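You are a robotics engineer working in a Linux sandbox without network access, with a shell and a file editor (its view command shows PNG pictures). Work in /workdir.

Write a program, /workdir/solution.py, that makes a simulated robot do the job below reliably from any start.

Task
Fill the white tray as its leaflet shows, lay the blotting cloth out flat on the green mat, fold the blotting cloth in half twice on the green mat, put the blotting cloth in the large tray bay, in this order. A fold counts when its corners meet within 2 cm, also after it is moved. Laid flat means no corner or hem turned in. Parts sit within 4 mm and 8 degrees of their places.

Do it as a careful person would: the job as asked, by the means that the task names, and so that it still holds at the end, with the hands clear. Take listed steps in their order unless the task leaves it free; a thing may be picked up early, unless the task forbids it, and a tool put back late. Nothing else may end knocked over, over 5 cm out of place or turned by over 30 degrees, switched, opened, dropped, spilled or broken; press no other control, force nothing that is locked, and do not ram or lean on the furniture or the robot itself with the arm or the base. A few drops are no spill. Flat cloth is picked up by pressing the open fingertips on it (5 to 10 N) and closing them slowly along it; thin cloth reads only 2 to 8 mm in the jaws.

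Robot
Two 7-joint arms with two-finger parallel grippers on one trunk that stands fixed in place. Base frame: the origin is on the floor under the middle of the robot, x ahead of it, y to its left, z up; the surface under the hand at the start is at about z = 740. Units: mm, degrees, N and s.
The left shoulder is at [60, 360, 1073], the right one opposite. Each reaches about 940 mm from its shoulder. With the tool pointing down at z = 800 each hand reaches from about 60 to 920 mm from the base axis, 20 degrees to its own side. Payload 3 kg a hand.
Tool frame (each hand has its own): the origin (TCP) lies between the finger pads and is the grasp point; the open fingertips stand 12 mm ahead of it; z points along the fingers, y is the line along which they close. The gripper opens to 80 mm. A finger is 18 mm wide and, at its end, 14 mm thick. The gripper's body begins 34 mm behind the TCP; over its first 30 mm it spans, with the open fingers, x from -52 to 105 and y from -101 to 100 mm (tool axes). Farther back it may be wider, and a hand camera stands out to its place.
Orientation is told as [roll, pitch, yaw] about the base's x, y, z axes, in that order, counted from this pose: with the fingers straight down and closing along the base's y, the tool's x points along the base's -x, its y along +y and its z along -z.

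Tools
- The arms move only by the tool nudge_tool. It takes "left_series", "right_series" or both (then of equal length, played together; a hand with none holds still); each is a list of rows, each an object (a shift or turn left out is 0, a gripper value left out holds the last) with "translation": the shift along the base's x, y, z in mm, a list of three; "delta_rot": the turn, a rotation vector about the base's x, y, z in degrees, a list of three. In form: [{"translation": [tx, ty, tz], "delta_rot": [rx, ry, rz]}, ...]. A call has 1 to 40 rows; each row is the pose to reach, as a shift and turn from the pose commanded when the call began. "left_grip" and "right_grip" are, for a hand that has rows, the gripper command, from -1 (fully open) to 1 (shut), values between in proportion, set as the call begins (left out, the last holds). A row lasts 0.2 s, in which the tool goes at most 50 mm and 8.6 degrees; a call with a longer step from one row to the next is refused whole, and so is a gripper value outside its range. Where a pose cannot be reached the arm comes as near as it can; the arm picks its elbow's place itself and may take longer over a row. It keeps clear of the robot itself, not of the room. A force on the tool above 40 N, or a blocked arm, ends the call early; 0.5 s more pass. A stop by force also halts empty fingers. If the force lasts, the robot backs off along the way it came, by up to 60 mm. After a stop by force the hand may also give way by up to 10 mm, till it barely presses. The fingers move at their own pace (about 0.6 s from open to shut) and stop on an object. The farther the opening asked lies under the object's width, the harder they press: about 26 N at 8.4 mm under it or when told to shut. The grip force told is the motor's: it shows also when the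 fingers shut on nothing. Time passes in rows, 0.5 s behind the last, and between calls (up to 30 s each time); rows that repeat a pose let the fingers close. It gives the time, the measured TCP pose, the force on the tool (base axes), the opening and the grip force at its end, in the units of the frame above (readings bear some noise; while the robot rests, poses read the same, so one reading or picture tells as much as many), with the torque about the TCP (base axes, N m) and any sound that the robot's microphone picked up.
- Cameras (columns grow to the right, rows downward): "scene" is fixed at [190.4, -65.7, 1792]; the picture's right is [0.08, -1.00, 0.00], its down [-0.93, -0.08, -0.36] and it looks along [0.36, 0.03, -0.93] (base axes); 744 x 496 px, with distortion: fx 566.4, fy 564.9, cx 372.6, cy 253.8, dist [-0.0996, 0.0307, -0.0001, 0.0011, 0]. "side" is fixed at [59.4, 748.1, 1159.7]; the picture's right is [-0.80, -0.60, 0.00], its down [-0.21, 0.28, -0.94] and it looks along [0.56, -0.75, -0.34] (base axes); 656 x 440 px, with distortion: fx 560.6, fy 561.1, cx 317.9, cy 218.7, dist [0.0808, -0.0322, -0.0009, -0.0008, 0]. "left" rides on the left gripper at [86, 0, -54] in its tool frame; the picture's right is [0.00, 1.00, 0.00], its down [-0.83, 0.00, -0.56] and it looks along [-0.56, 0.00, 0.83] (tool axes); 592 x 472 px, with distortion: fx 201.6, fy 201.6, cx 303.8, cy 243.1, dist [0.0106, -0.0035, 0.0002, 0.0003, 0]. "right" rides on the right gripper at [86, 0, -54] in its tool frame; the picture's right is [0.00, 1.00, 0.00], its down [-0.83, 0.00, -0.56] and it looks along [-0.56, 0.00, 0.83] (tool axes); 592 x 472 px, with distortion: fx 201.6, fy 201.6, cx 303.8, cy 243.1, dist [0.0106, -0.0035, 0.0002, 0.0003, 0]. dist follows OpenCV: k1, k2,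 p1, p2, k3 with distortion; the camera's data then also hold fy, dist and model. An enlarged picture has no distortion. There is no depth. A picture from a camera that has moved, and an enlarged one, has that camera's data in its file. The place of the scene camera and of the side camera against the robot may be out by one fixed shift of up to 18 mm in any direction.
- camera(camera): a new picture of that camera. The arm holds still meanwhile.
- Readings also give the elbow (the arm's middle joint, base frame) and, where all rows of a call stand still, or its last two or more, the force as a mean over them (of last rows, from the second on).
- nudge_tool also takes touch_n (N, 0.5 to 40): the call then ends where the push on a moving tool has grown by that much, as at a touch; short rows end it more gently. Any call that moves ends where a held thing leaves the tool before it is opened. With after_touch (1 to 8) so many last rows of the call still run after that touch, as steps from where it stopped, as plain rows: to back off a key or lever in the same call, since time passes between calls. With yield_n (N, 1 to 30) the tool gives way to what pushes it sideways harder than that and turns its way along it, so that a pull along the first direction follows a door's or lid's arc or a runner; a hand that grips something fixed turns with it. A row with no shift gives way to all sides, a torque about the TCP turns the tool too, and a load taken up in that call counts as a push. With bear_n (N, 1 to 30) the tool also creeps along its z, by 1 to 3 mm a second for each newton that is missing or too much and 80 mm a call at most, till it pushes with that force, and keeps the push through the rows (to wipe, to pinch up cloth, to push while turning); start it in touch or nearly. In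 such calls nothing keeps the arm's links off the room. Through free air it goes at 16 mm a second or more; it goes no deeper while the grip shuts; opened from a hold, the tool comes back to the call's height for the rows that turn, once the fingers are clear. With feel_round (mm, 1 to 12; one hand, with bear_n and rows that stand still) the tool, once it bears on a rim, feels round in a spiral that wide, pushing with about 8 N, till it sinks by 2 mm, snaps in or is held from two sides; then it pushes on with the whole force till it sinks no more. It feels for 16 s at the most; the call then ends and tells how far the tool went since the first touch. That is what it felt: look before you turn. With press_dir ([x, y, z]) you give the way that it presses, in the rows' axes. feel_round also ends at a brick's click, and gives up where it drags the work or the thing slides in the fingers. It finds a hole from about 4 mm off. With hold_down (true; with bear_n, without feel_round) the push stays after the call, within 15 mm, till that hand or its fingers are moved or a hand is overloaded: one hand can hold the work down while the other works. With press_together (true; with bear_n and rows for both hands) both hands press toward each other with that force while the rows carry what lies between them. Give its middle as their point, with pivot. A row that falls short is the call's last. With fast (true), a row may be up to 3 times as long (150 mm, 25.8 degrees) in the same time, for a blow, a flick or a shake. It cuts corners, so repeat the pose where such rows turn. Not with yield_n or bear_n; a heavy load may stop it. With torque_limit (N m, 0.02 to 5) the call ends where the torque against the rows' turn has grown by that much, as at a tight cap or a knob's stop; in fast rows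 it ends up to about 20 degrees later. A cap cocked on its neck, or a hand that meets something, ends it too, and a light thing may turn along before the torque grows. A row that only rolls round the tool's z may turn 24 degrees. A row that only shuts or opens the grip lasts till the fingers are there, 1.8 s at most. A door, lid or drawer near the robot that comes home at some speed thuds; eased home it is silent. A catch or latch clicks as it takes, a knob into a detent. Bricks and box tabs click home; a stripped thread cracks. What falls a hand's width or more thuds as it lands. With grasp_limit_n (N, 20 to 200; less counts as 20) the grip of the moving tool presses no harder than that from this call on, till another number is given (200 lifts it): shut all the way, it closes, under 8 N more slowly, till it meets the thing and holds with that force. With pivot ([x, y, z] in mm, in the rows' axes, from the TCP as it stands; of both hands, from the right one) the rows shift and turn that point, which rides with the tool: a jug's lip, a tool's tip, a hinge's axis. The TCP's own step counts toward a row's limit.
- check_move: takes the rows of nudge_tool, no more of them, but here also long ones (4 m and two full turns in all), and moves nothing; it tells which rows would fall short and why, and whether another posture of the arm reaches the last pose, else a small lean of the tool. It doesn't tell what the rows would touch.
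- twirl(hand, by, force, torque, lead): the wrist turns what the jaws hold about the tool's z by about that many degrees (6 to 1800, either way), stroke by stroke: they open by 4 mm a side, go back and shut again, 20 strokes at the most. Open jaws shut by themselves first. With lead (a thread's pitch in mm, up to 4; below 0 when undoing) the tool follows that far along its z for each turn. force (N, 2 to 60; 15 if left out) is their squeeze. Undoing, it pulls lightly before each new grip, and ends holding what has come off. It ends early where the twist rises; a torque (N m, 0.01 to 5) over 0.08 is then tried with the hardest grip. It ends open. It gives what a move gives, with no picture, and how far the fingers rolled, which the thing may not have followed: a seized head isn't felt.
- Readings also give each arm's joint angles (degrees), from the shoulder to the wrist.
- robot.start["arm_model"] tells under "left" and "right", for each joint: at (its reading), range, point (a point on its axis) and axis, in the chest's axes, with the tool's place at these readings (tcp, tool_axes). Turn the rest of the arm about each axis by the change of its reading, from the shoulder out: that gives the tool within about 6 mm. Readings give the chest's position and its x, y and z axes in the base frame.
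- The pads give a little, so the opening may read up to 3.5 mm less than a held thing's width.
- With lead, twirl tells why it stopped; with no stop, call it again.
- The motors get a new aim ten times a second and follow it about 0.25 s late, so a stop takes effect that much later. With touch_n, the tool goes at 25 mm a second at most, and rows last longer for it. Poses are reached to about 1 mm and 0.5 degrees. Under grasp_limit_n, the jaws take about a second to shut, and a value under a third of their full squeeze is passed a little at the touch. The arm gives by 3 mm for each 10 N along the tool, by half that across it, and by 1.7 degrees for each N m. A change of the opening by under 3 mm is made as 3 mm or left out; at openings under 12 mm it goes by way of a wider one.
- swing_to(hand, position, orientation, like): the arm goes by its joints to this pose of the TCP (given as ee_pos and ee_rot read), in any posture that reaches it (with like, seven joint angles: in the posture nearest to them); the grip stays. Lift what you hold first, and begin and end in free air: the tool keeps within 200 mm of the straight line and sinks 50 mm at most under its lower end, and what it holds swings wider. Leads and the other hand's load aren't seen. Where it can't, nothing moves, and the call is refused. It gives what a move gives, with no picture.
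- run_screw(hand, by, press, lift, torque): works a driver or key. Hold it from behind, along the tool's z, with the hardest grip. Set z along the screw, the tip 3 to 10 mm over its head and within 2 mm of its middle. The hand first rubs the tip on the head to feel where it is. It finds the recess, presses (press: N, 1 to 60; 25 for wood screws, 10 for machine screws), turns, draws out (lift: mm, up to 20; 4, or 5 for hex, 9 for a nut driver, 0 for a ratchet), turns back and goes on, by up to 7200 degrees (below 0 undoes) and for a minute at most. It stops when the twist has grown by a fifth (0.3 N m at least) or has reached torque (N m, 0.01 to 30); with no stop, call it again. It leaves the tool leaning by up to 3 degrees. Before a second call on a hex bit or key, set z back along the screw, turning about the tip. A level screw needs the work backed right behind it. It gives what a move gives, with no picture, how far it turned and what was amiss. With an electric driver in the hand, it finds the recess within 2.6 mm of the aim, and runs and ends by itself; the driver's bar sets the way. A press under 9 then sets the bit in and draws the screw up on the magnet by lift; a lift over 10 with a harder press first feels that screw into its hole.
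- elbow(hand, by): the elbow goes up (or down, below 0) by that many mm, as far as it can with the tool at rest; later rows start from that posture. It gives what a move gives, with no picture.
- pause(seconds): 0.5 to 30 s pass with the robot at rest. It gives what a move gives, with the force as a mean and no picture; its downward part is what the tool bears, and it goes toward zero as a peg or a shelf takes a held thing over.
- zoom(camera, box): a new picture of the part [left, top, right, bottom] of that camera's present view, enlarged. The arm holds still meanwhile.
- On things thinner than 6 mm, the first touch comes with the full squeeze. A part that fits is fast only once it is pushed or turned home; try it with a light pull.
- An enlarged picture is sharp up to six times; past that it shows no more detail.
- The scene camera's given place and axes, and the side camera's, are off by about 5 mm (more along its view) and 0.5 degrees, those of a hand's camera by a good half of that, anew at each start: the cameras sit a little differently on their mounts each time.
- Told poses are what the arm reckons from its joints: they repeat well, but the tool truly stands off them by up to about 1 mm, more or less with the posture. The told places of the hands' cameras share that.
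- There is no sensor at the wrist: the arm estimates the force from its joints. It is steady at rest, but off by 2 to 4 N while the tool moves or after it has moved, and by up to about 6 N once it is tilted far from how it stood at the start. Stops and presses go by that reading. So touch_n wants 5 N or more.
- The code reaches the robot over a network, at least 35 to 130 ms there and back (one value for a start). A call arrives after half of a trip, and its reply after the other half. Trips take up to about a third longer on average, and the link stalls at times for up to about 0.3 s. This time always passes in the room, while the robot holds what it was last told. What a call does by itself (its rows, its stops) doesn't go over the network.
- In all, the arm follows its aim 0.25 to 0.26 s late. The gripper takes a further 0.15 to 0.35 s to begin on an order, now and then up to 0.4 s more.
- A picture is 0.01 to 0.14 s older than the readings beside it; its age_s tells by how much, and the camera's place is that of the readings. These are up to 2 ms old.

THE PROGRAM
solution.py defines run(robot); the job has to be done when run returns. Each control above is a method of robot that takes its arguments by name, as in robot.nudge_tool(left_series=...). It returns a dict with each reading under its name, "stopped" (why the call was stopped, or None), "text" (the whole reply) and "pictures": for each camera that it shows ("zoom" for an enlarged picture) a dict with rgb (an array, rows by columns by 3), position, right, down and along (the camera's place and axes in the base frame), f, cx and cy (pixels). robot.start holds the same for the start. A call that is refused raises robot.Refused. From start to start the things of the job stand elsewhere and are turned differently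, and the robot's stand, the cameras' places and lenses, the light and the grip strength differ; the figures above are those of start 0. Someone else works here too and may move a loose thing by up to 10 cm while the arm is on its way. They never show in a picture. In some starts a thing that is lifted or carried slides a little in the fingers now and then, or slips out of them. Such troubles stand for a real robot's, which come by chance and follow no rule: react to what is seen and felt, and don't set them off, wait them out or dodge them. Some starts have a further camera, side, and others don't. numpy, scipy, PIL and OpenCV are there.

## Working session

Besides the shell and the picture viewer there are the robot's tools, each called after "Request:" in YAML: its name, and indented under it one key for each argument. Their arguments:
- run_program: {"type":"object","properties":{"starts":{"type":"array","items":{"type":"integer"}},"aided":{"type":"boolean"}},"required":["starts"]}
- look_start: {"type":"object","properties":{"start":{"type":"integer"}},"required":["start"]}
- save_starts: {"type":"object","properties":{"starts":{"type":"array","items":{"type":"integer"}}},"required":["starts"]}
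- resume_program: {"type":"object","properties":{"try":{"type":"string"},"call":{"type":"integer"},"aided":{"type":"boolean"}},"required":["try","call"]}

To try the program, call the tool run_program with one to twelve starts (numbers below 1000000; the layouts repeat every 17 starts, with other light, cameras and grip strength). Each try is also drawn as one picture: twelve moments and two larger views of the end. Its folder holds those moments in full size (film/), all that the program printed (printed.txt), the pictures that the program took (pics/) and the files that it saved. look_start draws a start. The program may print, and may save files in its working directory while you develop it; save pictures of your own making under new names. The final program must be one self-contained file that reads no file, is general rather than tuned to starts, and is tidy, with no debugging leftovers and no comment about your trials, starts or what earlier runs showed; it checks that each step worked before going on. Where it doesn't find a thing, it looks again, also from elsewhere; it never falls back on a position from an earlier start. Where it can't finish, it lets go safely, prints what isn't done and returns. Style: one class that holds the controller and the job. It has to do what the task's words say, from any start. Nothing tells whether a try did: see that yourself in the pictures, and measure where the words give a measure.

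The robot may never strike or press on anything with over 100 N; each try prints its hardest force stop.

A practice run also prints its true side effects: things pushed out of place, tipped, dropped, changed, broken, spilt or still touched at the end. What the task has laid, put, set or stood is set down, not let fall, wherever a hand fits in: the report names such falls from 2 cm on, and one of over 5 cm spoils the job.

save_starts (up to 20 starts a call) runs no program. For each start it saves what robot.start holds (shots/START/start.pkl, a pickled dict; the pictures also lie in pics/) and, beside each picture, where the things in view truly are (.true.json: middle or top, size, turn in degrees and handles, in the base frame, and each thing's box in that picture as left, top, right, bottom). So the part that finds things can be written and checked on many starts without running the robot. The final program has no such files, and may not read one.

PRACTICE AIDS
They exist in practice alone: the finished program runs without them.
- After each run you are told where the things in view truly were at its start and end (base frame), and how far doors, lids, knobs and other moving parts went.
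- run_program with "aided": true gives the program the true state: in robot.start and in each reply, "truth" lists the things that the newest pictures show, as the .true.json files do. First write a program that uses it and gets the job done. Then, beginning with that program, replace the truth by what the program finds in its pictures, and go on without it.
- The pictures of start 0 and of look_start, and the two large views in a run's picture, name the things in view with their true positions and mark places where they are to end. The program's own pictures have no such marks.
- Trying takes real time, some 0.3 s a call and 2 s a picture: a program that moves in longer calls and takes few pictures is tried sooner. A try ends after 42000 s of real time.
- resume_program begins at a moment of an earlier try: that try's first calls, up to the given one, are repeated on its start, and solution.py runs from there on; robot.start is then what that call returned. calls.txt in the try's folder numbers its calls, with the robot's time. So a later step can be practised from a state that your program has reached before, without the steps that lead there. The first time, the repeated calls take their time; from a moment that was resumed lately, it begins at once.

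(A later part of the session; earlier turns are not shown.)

View /tmp/m0.png

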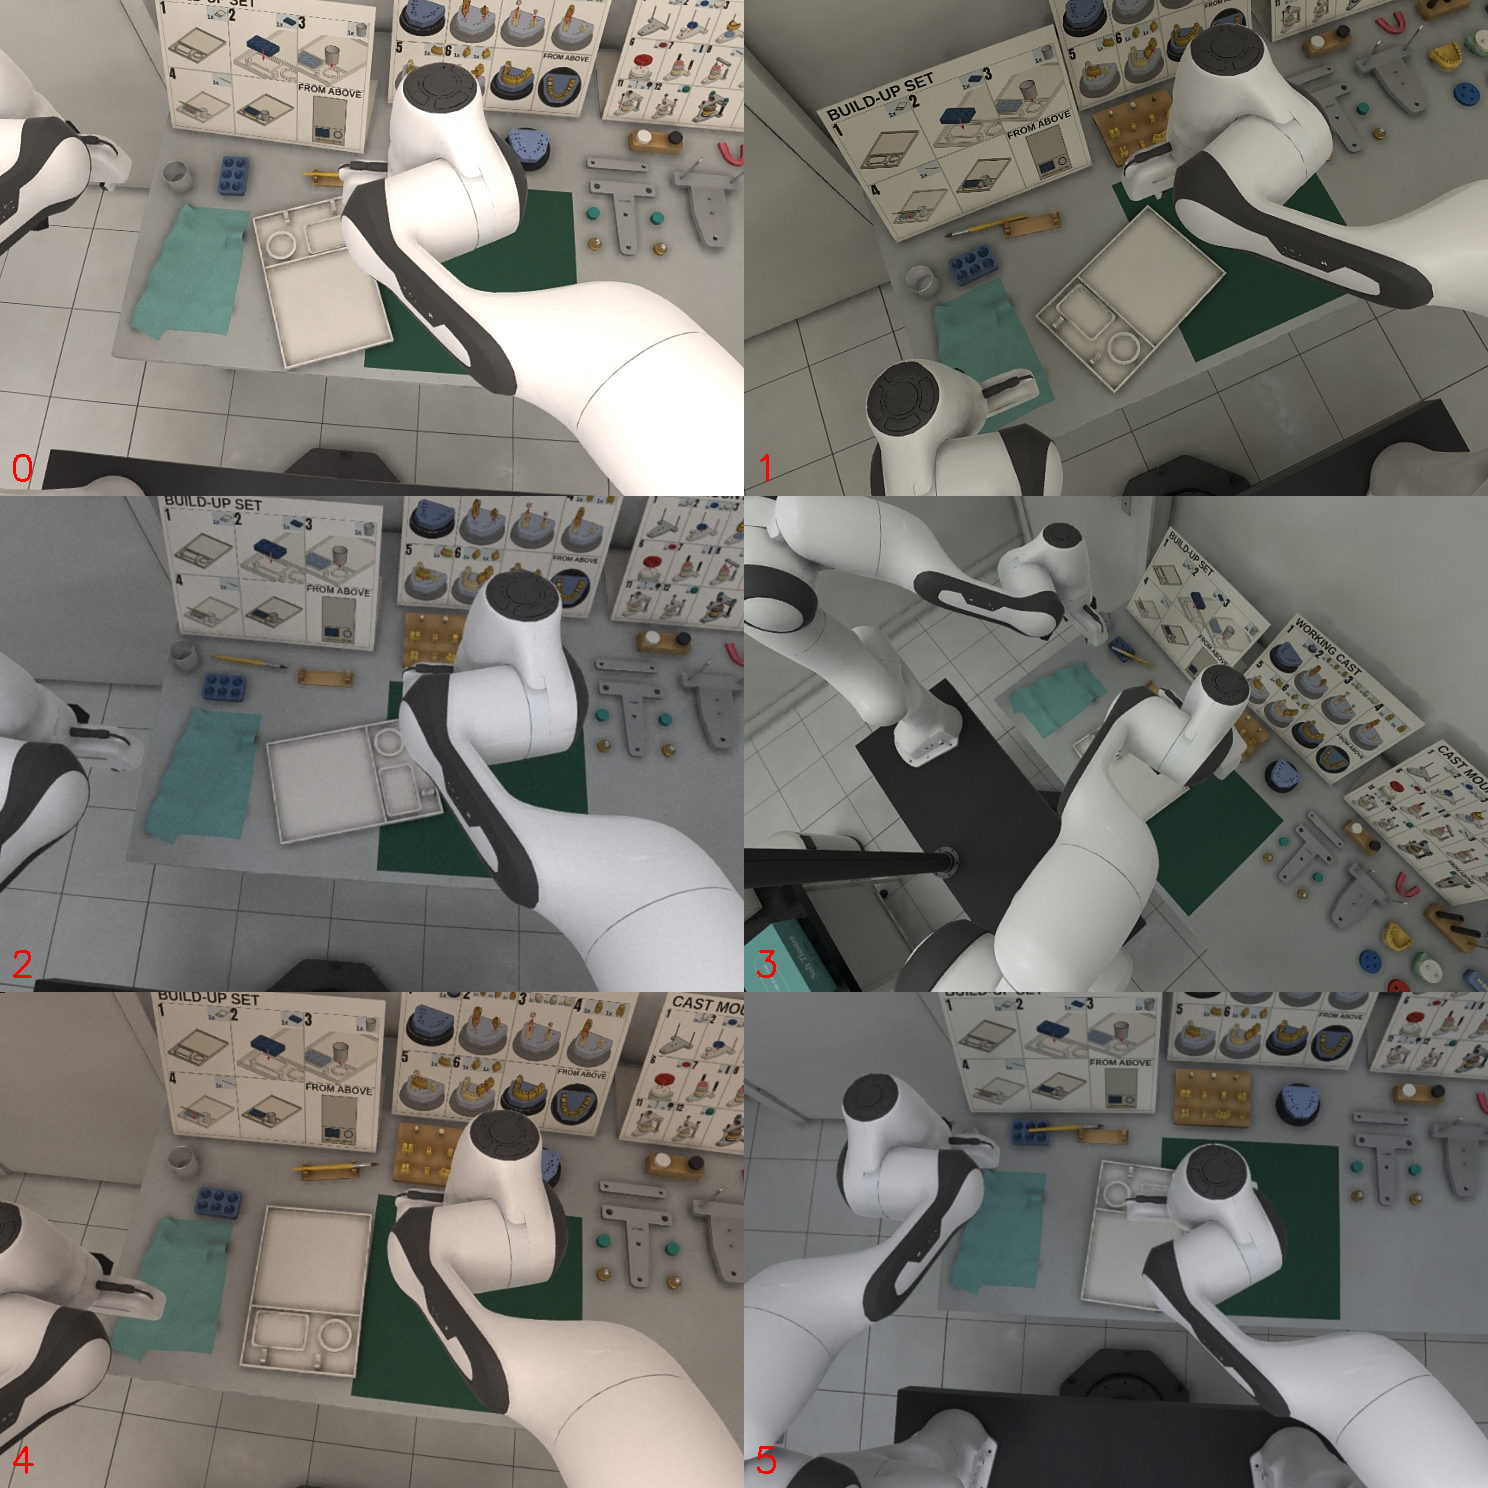

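View /tmp/m1.png

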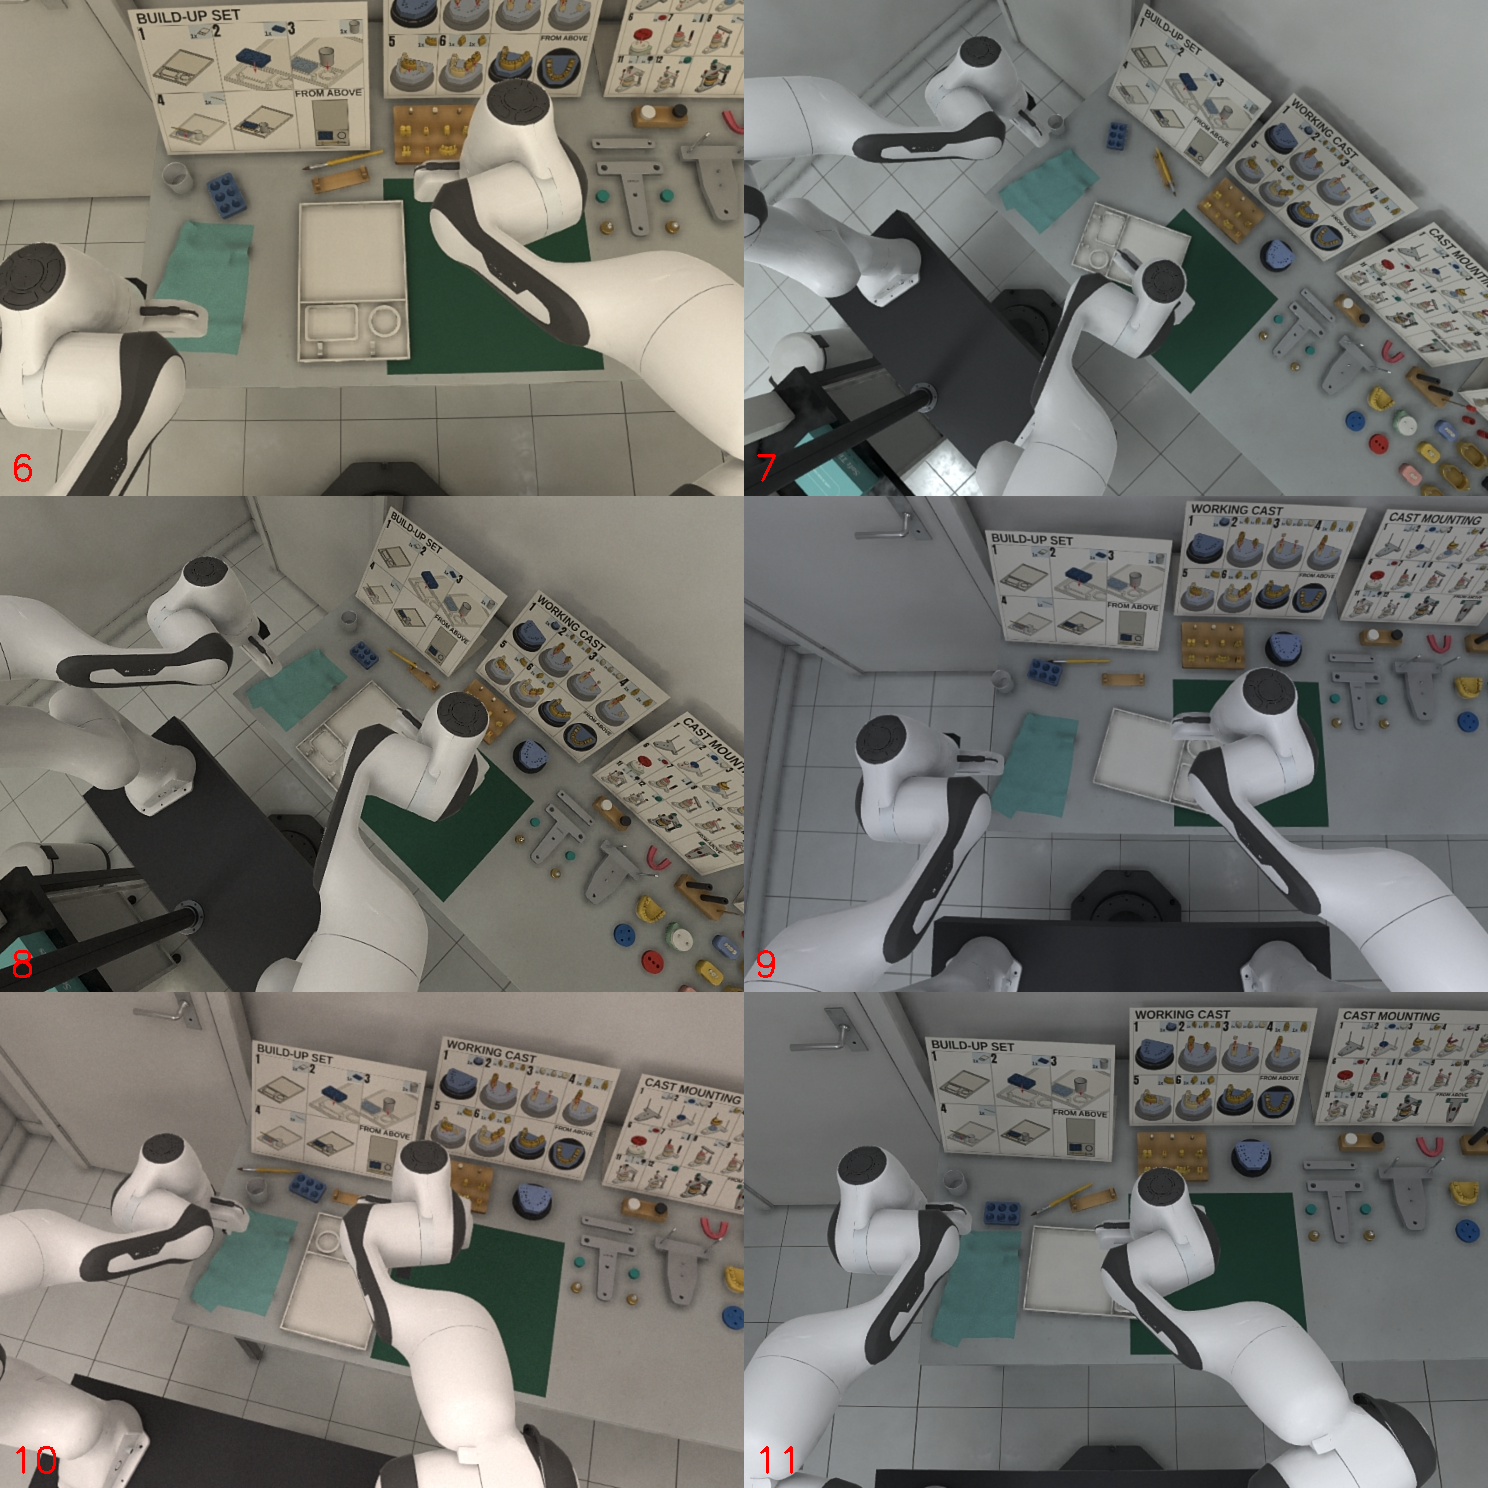

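View /tmp/m2.png

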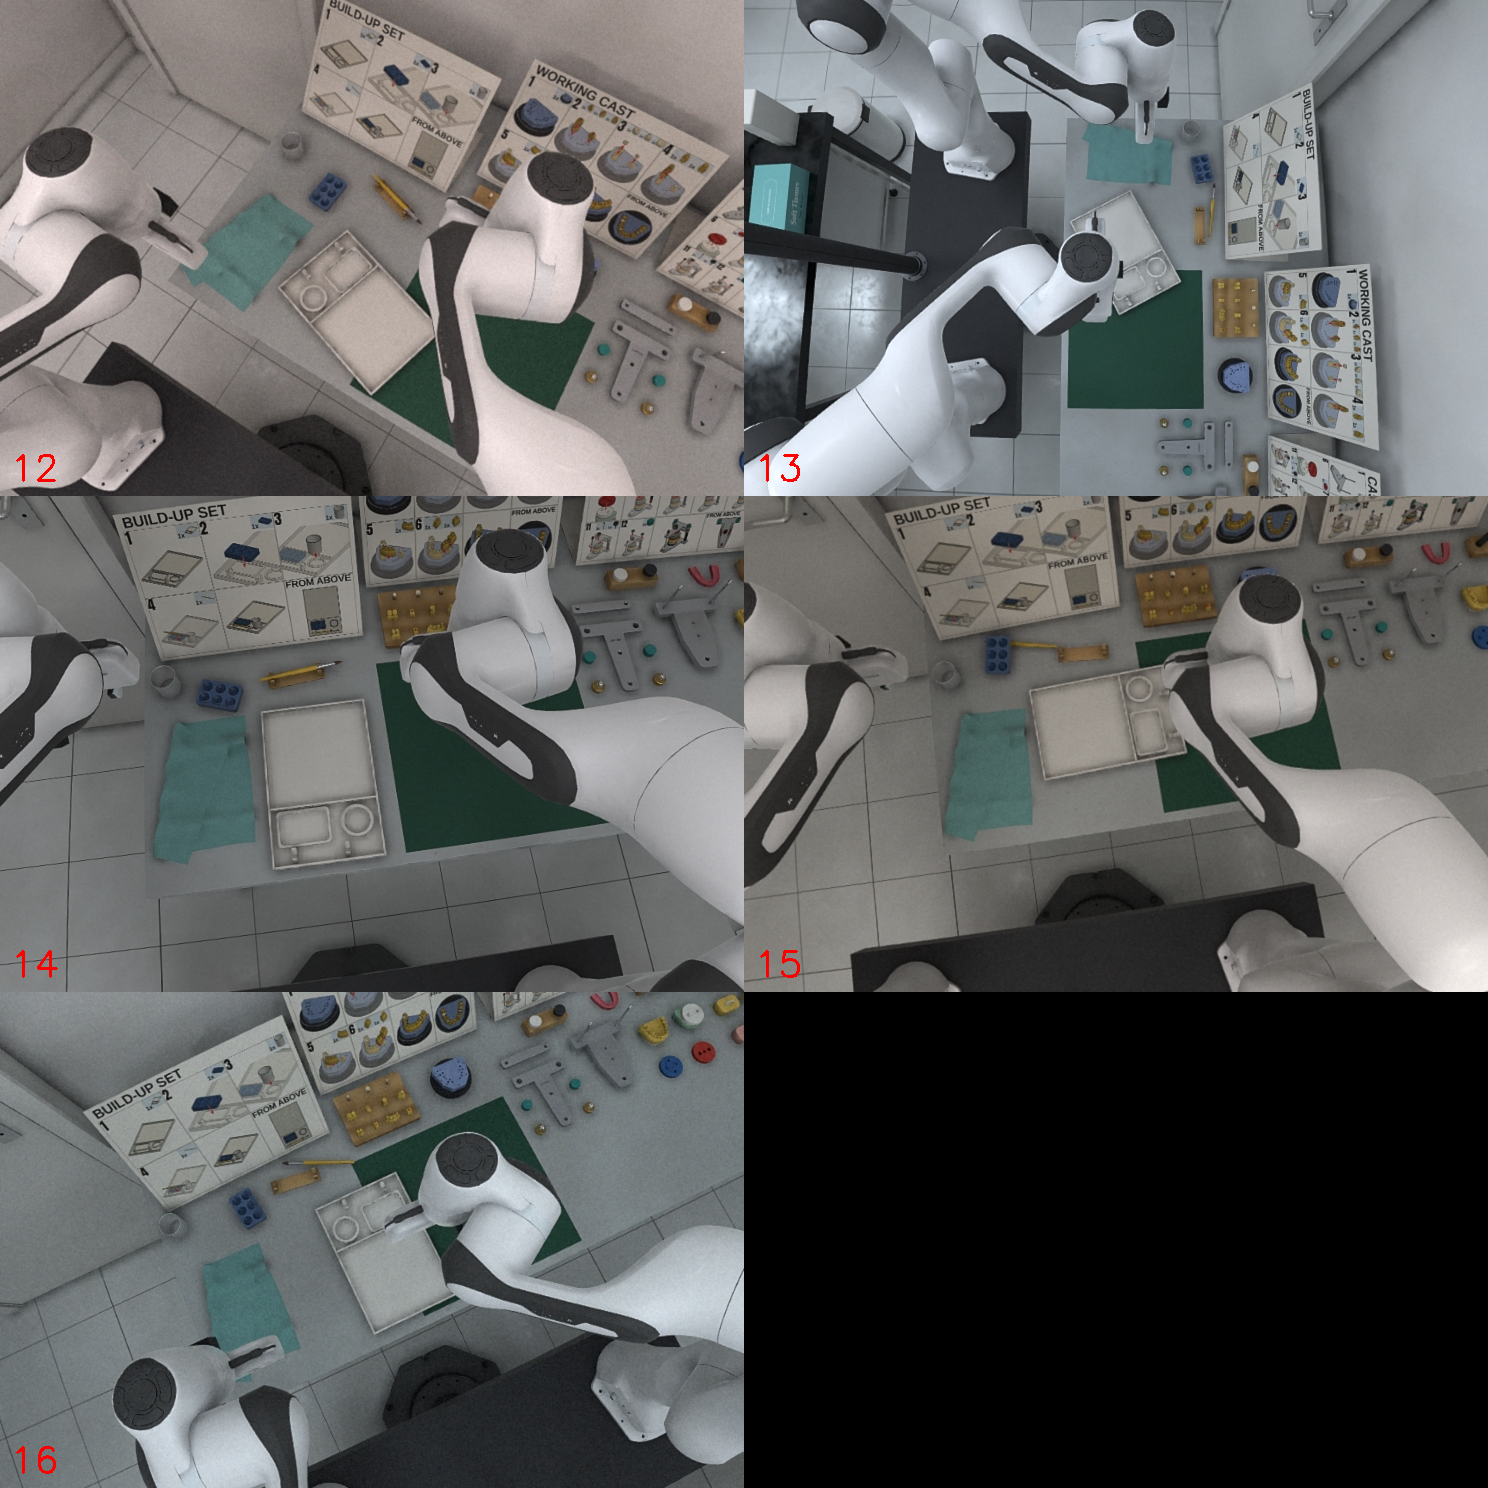

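```bash
cd /workdir; mkdir -p dev; cat > dev/base.py <<'E'
import numpy as np, cv2, pickle, json, time
from scipy.spatial.transform import Rotation as Rot
R0=np.diag([-1.,1,-1])
def rot_of(rpy): return Rot.from_euler('xyz',rpy,degrees=True).as_matrix()@R0
def rpy_of(R): return Rot.from_matrix(R@R0.T).as_euler('xyz',degrees=True)
class B:
    def __init__(s,robot):
        s.r=robot; s.last=robot.start; s.n=0
        s.cmd={h:(np.array(s.last[h+'_ee_pos']),rot_of(s.last[h+'_ee_rot'])) for h in('left','right')}
    def rows(s,h,p,R,n):
        p0,Rc=s.cmd[h]; d=np.array(p)-p0; w=Rot.from_matrix(R@Rc.T).as_rotvec(degrees=True)
        return [dict(translation=list(map(float,d*k/n)),delta_rot=list(map(float,w*k/n))) for k in range(1,n+1)]
    def go(s,step=40,**kw):
        T={h:kw.pop(h) for h in('left','right') if h in kw}
        n=1
        for h,(p,rpy) in T.items():
            R=rot_of(rpy); p0,Rc=s.cmd[h]
            n=max(n,int(np.ceil(np.linalg.norm(np.array(p)-p0)/step)),int(np.ceil(np.degrees(Rot.from_matrix(R@Rc.T).magnitude())/8)))
        a={h+'_series':s.rows(h,p,rot_of(rpy),n) for h,(p,rpy) in T.items()}
        s.last=o=s.r.nudge_tool(**a,**kw)
        for h,(p,rpy) in T.items():
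            s.cmd[h]=(np.array(p,float),rot_of(rpy)) if not o['stopped'] else (np.array(o[h+'_ee_pos']),rot_of(o[h+'_ee_rot']))
        return o
    def save(s,name,o): pickle.dump(o,open(name+'.pkl','wb'))
def project(c,P):
    P=np.atleast_2d(P)-c['position']; x=P@c['right']; y=P@c['down']; z=P@c['along']; x=x/z;y=y/z
    if c.get('dist') is not None:
        k1,k2,p1,p2,k3=c['dist']; r=x*x+y*y; g=1+k1*r+k2*r*r+k3*r**3
        x,y=x*g+2*p1*x*y+p2*(r+2*x*x),y*g+p1*(r+2*y*y)+2*p2*x*y
    return np.stack([c['f']*x+c['cx'],c.get('fy',c['f'])*y+c['cy']],1)
E
cat dev/base.py > solution.py; cat >> solution.py <<'E'
def run(robot):
    b=B(robot)
    print(robot.start.get('truth'))
    t=time.time()
    o=b.go(left=([300,620,1080],[0,0,0]),right=([350,-560,1080],[0,0,0]))
    print(o['text']); print(list(o), list(o['pictures']), time.time()-t)
    o=robot.camera(camera='scene'); c=o['pictures']['scene']; print(o['text'], time.time()-t)
    b.save('scene',o)
    def zoom(P,r,cam='scene',c=c):
        P=np.array(P,float)
        u=project(c,P)[0]; d=r*c['f']/((P-c['position'])@c['along'])
        box=[max(0,u[0]-d*1.3),max(0,u[1]-d),u[0]+d*1.3,u[1]+d]
        o=robot.zoom(camera=cam,box=[int(v) for v in box]); print(o['text'],{k:(v.shape if k=='rgb' else v) for k,v in o['pictures']['zoom'].items()}, time.time()-t); return o
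    T={x['name']:x for x in o['truth']['things']} if isinstance(o['truth'],dict) else {x['name']:x for x in o['truth']}
    zoom([960,250,873],170)
    zoom([930,100,800],70)
    zoom([930,230,800],70)
    zoom([930,370,800],70)
    zoom(T['build-up tray']['centre'],190)
    zoom(T['blotting cloth']['centre'],170)
    zoom(T['welled mixing plate']['centre'],90)
    zoom(T['build-up brush']['centre'],90)
    o=b.go(left=([500,100,950],[0,0,0]))
    o=robot.camera(camera='left')
    o=b.go(left=([500,360,900],[0,0,0]))
    o=robot.camera(camera='left')
    o=b.go(left=([700,200,950],[0,-70,0]))
    print(o['text'])
    o=robot.camera(camera='left')
    o=robot.zoom(camera='left',box=[150,100,450,340]);print({k:(v.shape if k=='rgb' else v) for k,v in o['pictures']['zoom'].items()})
E
```

```text
(no output)
```

Request:
run_program:
  starts: [6]
  aided: true

```text
start 6: the program ran to its end; ended at 17 s after 17 calls; force stops 0; side effects: none; picture: runs/002_start6/film.png
truly, at the start (base frame, mm): build-up tray middle [590.0, 57.0, 752.0], turned -89.0 degrees; welled mixing plate middle [766.0, 308.0, 747.0], turned 26.0 degrees; rinsing cup middle [797.0, 404.0, 765.0], turned 142.0 degrees; build-up brush middle [841.0, 77.0, 744.0], turned 104.0 degrees; blotting cloth middle [576.0, 355.0, 743.0], its own corners [[433.0, 399.0, 741.0], [448.0, 271.0, 741.0], [704.0, 251.0, 741.0], [657.0, 282.0, 752.0]], 60% lying open; green mat top [605.0, -205.0, 740.0], turned -90.0 degrees; large tray bay top [644.0, 58.0, 744.0], turned -89.0 degrees; incisor section middle [851.0, -136.0, 763.0], turned -90.0 degrees; molar die middle [850.0, -178.0, 760.0], turned -90.0 degrees; premolar die middle [850.0, -94.0, 760.0], turned -90.0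 degrees; premolar section middle [850.0, -52.0, 762.0], turned -90.0 degrees; single molar section middle [895.0, -136.0, 762.0], turned -90.0 degrees; canine section middle [895.0, -178.0, 763.0], turned -90.0 degrees; canine die middle [895.0, -94.0, 760.0], turned -90.0 degrees; die rack middle [895.0, -115.0, 753.0], turned -90.0 degrees; double molar section middle [895.0, -52.0, 762.0], turned -90.0 degrees
truly, at the end (base frame, mm): build-up tray middle [590.0, 57.0, 752.0], turned -89.0 degrees; welled mixing plate middle [766.0, 308.0, 747.0], turned 26.0 degrees; rinsing cup middle [797.0, 404.0, 765.0], turned 142.0 degrees; build-up brush middle [841.0, 77.0, 744.0], turned 104.0 degrees; blotting cloth middle [576.0, 355.0, 743.0], its own corners [[433.0, 399.0, 741.0], [448.0, 271.0, 741.0], [704.0, 251.0, 741.0], [657.0, 282.0, 752.0]], 60% lying open; green mat top [605.0, -205.0, 740.0], turned -90.0 degrees; large tray bay top [644.0, 58.0, 744.0], turned -89.0 degrees; wooden brush rest middle [797.0, 80.0, 752.0], turned -76.0 degrees; build-up tray leaflet middle [959.0, 230.0, 873.0], turned -90.0 degrees; premolar section middle [850.0, -52.0, 762.0], turned -90.0 degrees; double molar section middle [895.0, -52.0, 762.0], turned -90.0 degrees; premolar die middle [850.0, -94.0, 760.0], turned -90.0 degrees; canine die middle [895.0, -94.0, 760.0], turned -90.0 degrees; premolar crown middle [942.0, -65.0, 766.0], turned -90.0 degrees; incisor section middle [851.0, -136.0, 763.0], turned -90.0 degrees; die rack middle [895.0, -115.0, 753.0], turned -90.0 degrees
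    ]), 'down': array([-0.9539,  0.0104, -0.3   ]), 'along': array([ 0.3   , -0.0033, -0.9539]), 'f': 3866.9, 'cx': 1641.5, 'cy': 1229.3, 'age_s': 0.046, 'rgb': (500, 744, 3)} 22.160107135772705
2.43 times; it has an f, cx and cy of its own {'position': array([ 309.2,    4.4, 1802.4]), 'right': array([-0.0109, -0.9999,  0.    ]), 'down': array([-0.9539,  0.0104, -0.3   ]), 'along': array([ 0.3   , -0.0033, -0.9539]), 'f': 1406.0, 'cx': 446.9, 'cy': 188.8, 'age_s': 0.029, 'rgb': (500, 744, 3)} 23.8214054107666
2.67 times; it has an f, cx and cy of its own {'position': array([ 309.2,    4.4, 1802.4]), 'right': array([-0.0109, -0.9999,  0.    ]), 'down': array([-0.9539,  0.0104, -0.3   ]), 'along': array([ 0.3   , -0.0033, -0.9539]), 'f': 1546.4, 'cx': 883.2, 'cy': 153.8, 'age_s': 0.045, 'rgb': (500, 744, 3)} 25.58424687385559
5.38 times; it has an f, cx and cy of its own {'position': array([ 309.2,    4.4, 1802.4]), 'right': array([-0.0109, -0.9999,  0.    ]), 'down': array([-0.9539,  0.0104, -0.3   ]), 'along': array([ 0.3   , -0.0033, -0.9539]), 'f': 3111.6, 'cx': 1217.2, 'cy': 569.4, 'age_s': 0.052, 'rgb': (500, 744, 3)} 27.206666231155396
5.53 times; it has an f, cx and cy of its own {'position': array([ 309.2,    4.4, 1802.4]), 'right': array([-0.0109, -0.9999,  0.    ]), 'down': array([-0.9539,  0.0104, -0.3   ]), 'along': array([ 0.3   , -0.0033, -0.9539]), 'f': 3201.4, 'cx': 590.5, 'cy': 771.0, 'age_s': 0.035, 'rgb': (500, 744, 3)} 28.900493144989014
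time_s: 16.8
left_ee_pos: [699.8, 200.8, 950.0]
left_ee_rot: [-0.2, -69.9, 0.1]
left_wrist_force: [0.0, 4.3, 2.2]
left_ft_torque: [0.06, 0.14, -0.49]
left_width: 80.1
left_finger_force: 0.1
left_joint angles: [-88.4, -77.5, 103.3, 116.8, 163.4, 22.0, -86.4]
left_elbow: [131.8, 45.0, 1123.0]
right_ee_pos: [349.3, -559.7, 1079.7]
right_ee_rot: [0.0, 0.0, 0.0]
right_wrist_force: [-0.6, -0.4, 0.7]
right_ft_torque: [0.08, -0.06, -0.04]
right_width: 80.1
right_finger_force: 0.1
right_joint angles: [-11.3, -38.4, -21.0, 151.0, -14.1, 66.2, -22.3]
right_elbow: [-79.2, -362.1, 1368.0]
left joints allow a turn about the tool's z of: [150.0, -200.0]
chest position: [-0.0, -0.1, 1073.0]
chest axes: [[1.0, 0.0, 0.0], [0.0, 1.0, 0.0], [0.0, 0.0, 1.0]]
{'position': array([619.6, 200.7, 887.8]), 'right': array([ 7.e-04,  1.e+00, -2.e-04]), 'down': array([-2.417e-01,  4.000e-04,  9.703e-01]), 'along': array([ 9.703e-01, -6.000e-04,  2.417e-01]), 'f': 399.8, 'cx': 303.5, 'cy': 283.4, 'age_s': 0.037, 'rgb': (476, 592, 3)}
```

```bash
cd /workdir; ls runs/002_start6 runs/002_start6/*/; cut -c1-600 runs/002_start6/printed.txt | head -60; cat runs/002_start6/calls.txt | cut -c1-200
```

```text
runs/002_start6:
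calls.txt
film
film.png
pics
printed.txt
scene.pkl
solution.py

runs/002_start6/film/:
00_0s.png
01_0s.png
02_4s.png
03_4s.png
04_4s.png
05_11s.png
06_11s.png
07_17s.png
08_17s.png
09_17s.png
10_17s.png
11_17s.png

runs/002_start6/pics/:
000_left.json
000_left.png
000_right.json
000_right.png
000_scene.json
000_scene.png
000_side.json
000_side.png
002_scene.json
002_scene.png
003_zoom.json
003_zoom.png
004_zoom.json
004_zoom.png
005_zoom.json
005_zoom.png
006_zoom.json
006_zoom.png
007_zoom.json
007_zoom.png
008_zoom.json
008_zoom.png
009_zoom.json
009_zoom.png
010_zoom.json
010_zoom.png
012_left.json
012_left.png
015_left.json
015_left.png
018_left.json
018_left.png
019_zoom.json
019_zoom.png
[{'name': 'build-up tray', 'centre': [590.0, 57.0, 752.0], 'size': [204.0, 310.0, 25.0], 'yaw': -89.0, 'tilt': 0, 'foot_top_z': [740.0, 765.0]}, {'name': 'welled mixing plate', 'centre': [766.0, 308.0, 747.0], 'size': [85.0, 55.0, 15.0], 'yaw': 26.0, 'tilt': 0, 'foot_top_z': [740.0, 755.0]}, {'name': 'rinsing cup', 'centre': [797.0, 404.0, 765.0], 'size': [50.0, 49.0, 50.0], 'yaw': 142.0, 'tilt': 0, 'foot_top_z': [740.0, 790.0]}, {'name': 'build-up brush', 'centre': [841.0, 77.0, 744.0], 'size': [170.0, 9.0, 9.0], 'yaw': 104.0, 'tilt': 157, 'foot_top_z': [737.0, 752.0]}, {'name': 'blotting clo
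time_s: 3.6
left_ee_pos: [299.8, 620.3, 1080.3]
left_ee_rot: [0.0, 0.0, 0.0]
left_wrist_force: [-0.5, -2.1, 1.5]
left_ft_torque: [0.07, -0.22, -0.19]
left_width: 80.1
left_finger_force: 0.0
left_joint angles: [-21.1, -38.7, -23.6, 150.5, -15.8, 66.6, -33.6]
left_elbow: [-80.9, 341.0, 1367.1]
right_ee_pos: [349.4, -559.9, 1079.6]
right_ee_rot: [0.1, -0.1, 0.0]
right_wrist_force: [-0.3, 0.8, 1.0]
right_ft_torque: [0.04, 0.1, 0.02]
right_width: 80.1
right_finger_force: 0.1
right_joint angles: [-11.3, -38.4, -21.1, 150.9, -14.1, 66.1, -22.3]
right_elbow: [-78.9, -363.0, 1368.0]
left joints allow a turn about the tool's z of: [220.0, -220.0]
right joints allow a turn about the tool's z of: [210.0, -230.0]
chest position: [-0.1, -0.1, 1073.0]
chest axes: [[1.0, -0.0001, 0.0], [0.0001, 1.0, 0.0], [0.0, 0.0, 1.0]]
['stopped', 'text', 'time_s', 'left_ee_pos', 'left_ee_rot', 'left_wrist_force', 'left_ft_torque', 'left_width', 'left_finger_force', 'left_joint angles', 'left_elbow', 'right_ee_pos', 'right_ee_rot', 'right_wrist_force', 'right_ft_torque', 'right_width', 'right_finger_force', 'right_joint angles', 'right_elbow', "left joints allow a turn about the tool's z of", "right joints allow a turn about the tool's z of", 'chest position', 'chest axes', 'truth', 'pictures'] [] 13.299796104431152
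taken 15.205490112304688
2.84 times; it has an f, cx and cy of its own {'position': array([ 309.2,    4.4, 1802.4]), 'right': array([-0.0109, -0.9999,  0.    ]), 'down': array([-0.9539,  0.0104, -0.3   ]), 'along': array([ 0.3   , -0.0033, -0.9539]), 'f': 1645.8, 'cx': 765.9, 'cy': 751.2, 'age_s': 0.045, 'rgb': (500, 744, 3)} 16.918421745300293
6.84 times; it has an f, cx and cy of its own {'position': array([ 309.2,    4.4, 1802.4]), 'right': array([-0.0109, -0.9999,  0.    ]), 'down': array([-0.9539,  0.0104, -0.3   ]), 'along': array([ 0.3   , -0.0033, -0.9539]), 'f': 3958.8, 'cx': 729.7, 'cy': 1262.8, 'age_s': 0.047, 'rgb': (500, 744, 3)} 18.731557369232178
6.78 times; it has an f, cx and cy of its own {'position': array([ 309.2,    4.4, 1802.4]), 'right': array([-0.0109, -0.9999,  0.    ]), 'down': array([-0.9539,  0.0104, -0.3   ]), 'along': array([ 0.3   , -0.0033, -0.9539]), 'f': 3921.6, 'cx': 1174.2, 'cy': 1250.3, 'age_s': 0.04, 'rgb': (500, 744, 3)} 20.473167657852173
6.68 times; it has an f, cx and cy of its own {'position': array([ 309.2,    4.4, 1802.4]), 'right': array([-0.0109, -0.9999,  0.    ]), 'down': array([-0.9539,  0.0104, -0.3   ]), 'along': array([ 0.3   , -0.0033, -0.9539]), 'f': 3866.9, 'cx': 1641.5, 'cy': 1229.3, 'age_s': 0.046, 'rgb': (500, 744, 3)} 22.160107135772705
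2.43 times; it has an f, cx and cy of its own {'position': array([ 309.2,    4.4, 1802.4]), 'right': array([-0.0109, -0.9999,  0.    ]), 'down': array([-0.9539,  0.0104, -0.3   ]), 'along': array([ 0.3   , -0.0033, -0.9539]), 'f': 1406.0, 'cx': 446.9, 'cy': 188.8, 'age_s': 0.029, 'rgb': (500, 744, 3)} 23.8214054107666
2.67 times; it has an f, cx and cy of its own {'position': array([ 309.2,    4.4, 1802.4]), 'right': array([-0.0109, -0.9999,  0.    ]), 'down': array([-0.9539,  0.0104, -0.3   ]), 'along': array([ 0.3   , -0.0033, -0.9539]), 'f': 1546.4, 'cx': 883.2, 'cy': 153.8, 'age_s': 0.045, 'rgb': (500, 744, 3)} 25.58424687385559
5.38 times; it has an f, cx and cy of its own {'position': array([ 309.2,    4.4, 1802.4]), 'right': array([-0.0109, -0.9999,  0.    ]), 'down': array([-0.9539,  0.0104, -0.3   ]), 'along': array([ 0.3   , -0.0033, -0.9539]), 'f': 3111.6, 'cx': 1217.2, 'cy': 569.4, 'age_s': 0.052, 'rgb': (500, 744, 3)} 27.206666231155396
5.53 times; it has an f, cx and cy of its own {'position': array([ 309.2,    4.4, 1802.4]), 'right': array([-0.0109, -0.9999,  0.    ]), 'down': array([-0.9539,  0.0104, -0.3   ]), 'along': array([ 0.3   , -0.0033, -0.9539]), 'f': 3201.4, 'cx': 590.5, 'cy': 771.0, 'age_s': 0.035, 'rgb': (500, 744, 3)} 28.900493144989014
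time_s: 16.8
left_ee_pos: [699.8, 200.8, 950.0]
left_ee_rot: [-0.2, -69.9, 0.1]
left_wrist_force: [0.0, 4.3, 2.2]
left_ft_torque: [0.06, 0.14, -0.49]
left_width: 80.1
left_finger_force: 0.1
left_joint angles: [-88.4, -77.5, 103.3, 116.8, 163.4, 22.0, -86.4]
left_elbow: [131.8, 45.0, 1123.0]
right_ee_pos: [349.3, -559.7, 1079.7]
right_ee_rot: [0.0, 0.0, 0.0]
right_wrist_force: [-0.6, -0.4, 0.7]
right_ft_torque: [0.08, -0.06, -0.04]
right_width: 80.1
right_finger_force: 0.1
right_joint angles: [-11.3, -38.4, -21.0, 151.0, -14.1, 66.2, -22.3]
right_elbow: [-79.2, -362.1, 1368.0]
left joints allow a turn about the tool's z of: [150.0, -200.0]
chest position: [-0.0, -0.1, 1073.0]
chest axes: [[1.0, 0.0, 0.0], [0.0, 1.0, 0.0], [0.0, 0.0, 1.0]]
{'position': array([619.6, 200.7, 887.8]), 'right': array([ 7.e-04,  1.e+00, -2.e-04]), 'down': array([-2.417e-01,  4.000e-04,  9.703e-01]), 'along': array([ 9.703e-01, -6.000e-04,  2.417e-01]), 'f': 399.8, 'cx': 303.5, 'cy': 283.4, 'age_s': 0.037, 'rgb': (476, 592, 3)}
1 3.6 s nudge_tool
2 3.7 s camera
3 3.9 s zoom
4 4.0 s zoom
5 4.2 s zoom
6 4.3 s zoom
7 4.5 s zoom
8 4.6 s zoom
9 4.8 s zoom
10 4.9 s zoom
11 8.6 s nudge_tool
12 8.7 s camera
13 10.8 s nudge_tool
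14 10.9 s camera
15 16.8 s nudge_tool
16 16.9 s camera
17 17.0 s zoom
```

```bash
cd /workdir; cat > dev/mont.py <<'E'
import sys,cv2,numpy as np
# mont.py out cols width files...
out,cols,w=sys.argv[1],int(sys.argv[2]),int(sys.argv[3]); fs=sys.argv[4:]
ims=[]
for f in fs:
    im=cv2.imread(f); im=cv2.resize(im,(w,int(im.shape[0]*w/im.shape[1])),interpolation=cv2.INTER_AREA if w<im.shape[1] else cv2.INTER_CUBIC)
    cv2.putText(im,f.split('/')[-1][:-4][:24],(3,14),0,.45,(0,0,255),1); ims.append(im)
h=max(i.shape[0] for i in ims)
ims=[np.pad(i,((0,h-i.shape[0]),(0,0),(0,0))) for i in ims]
while len(ims)%cols: ims.append(ims[0]*0)
cv2.imwrite(out,np.vstack([np.hstack(ims[i:i+cols]) for i in range(0,len(ims),cols)]))
E
P=runs/002_start6/pics; python3 dev/mont.py /tmp/a.png 2 744 $P/00[3-6]_zoom.png;  python3 dev/mont.py /tmp/b.png 2 744 $P/00[7-9]_zoom.png $P/010_zoom.png $P/012_left.png $P/015_left.png
```

```text
(no output)
```

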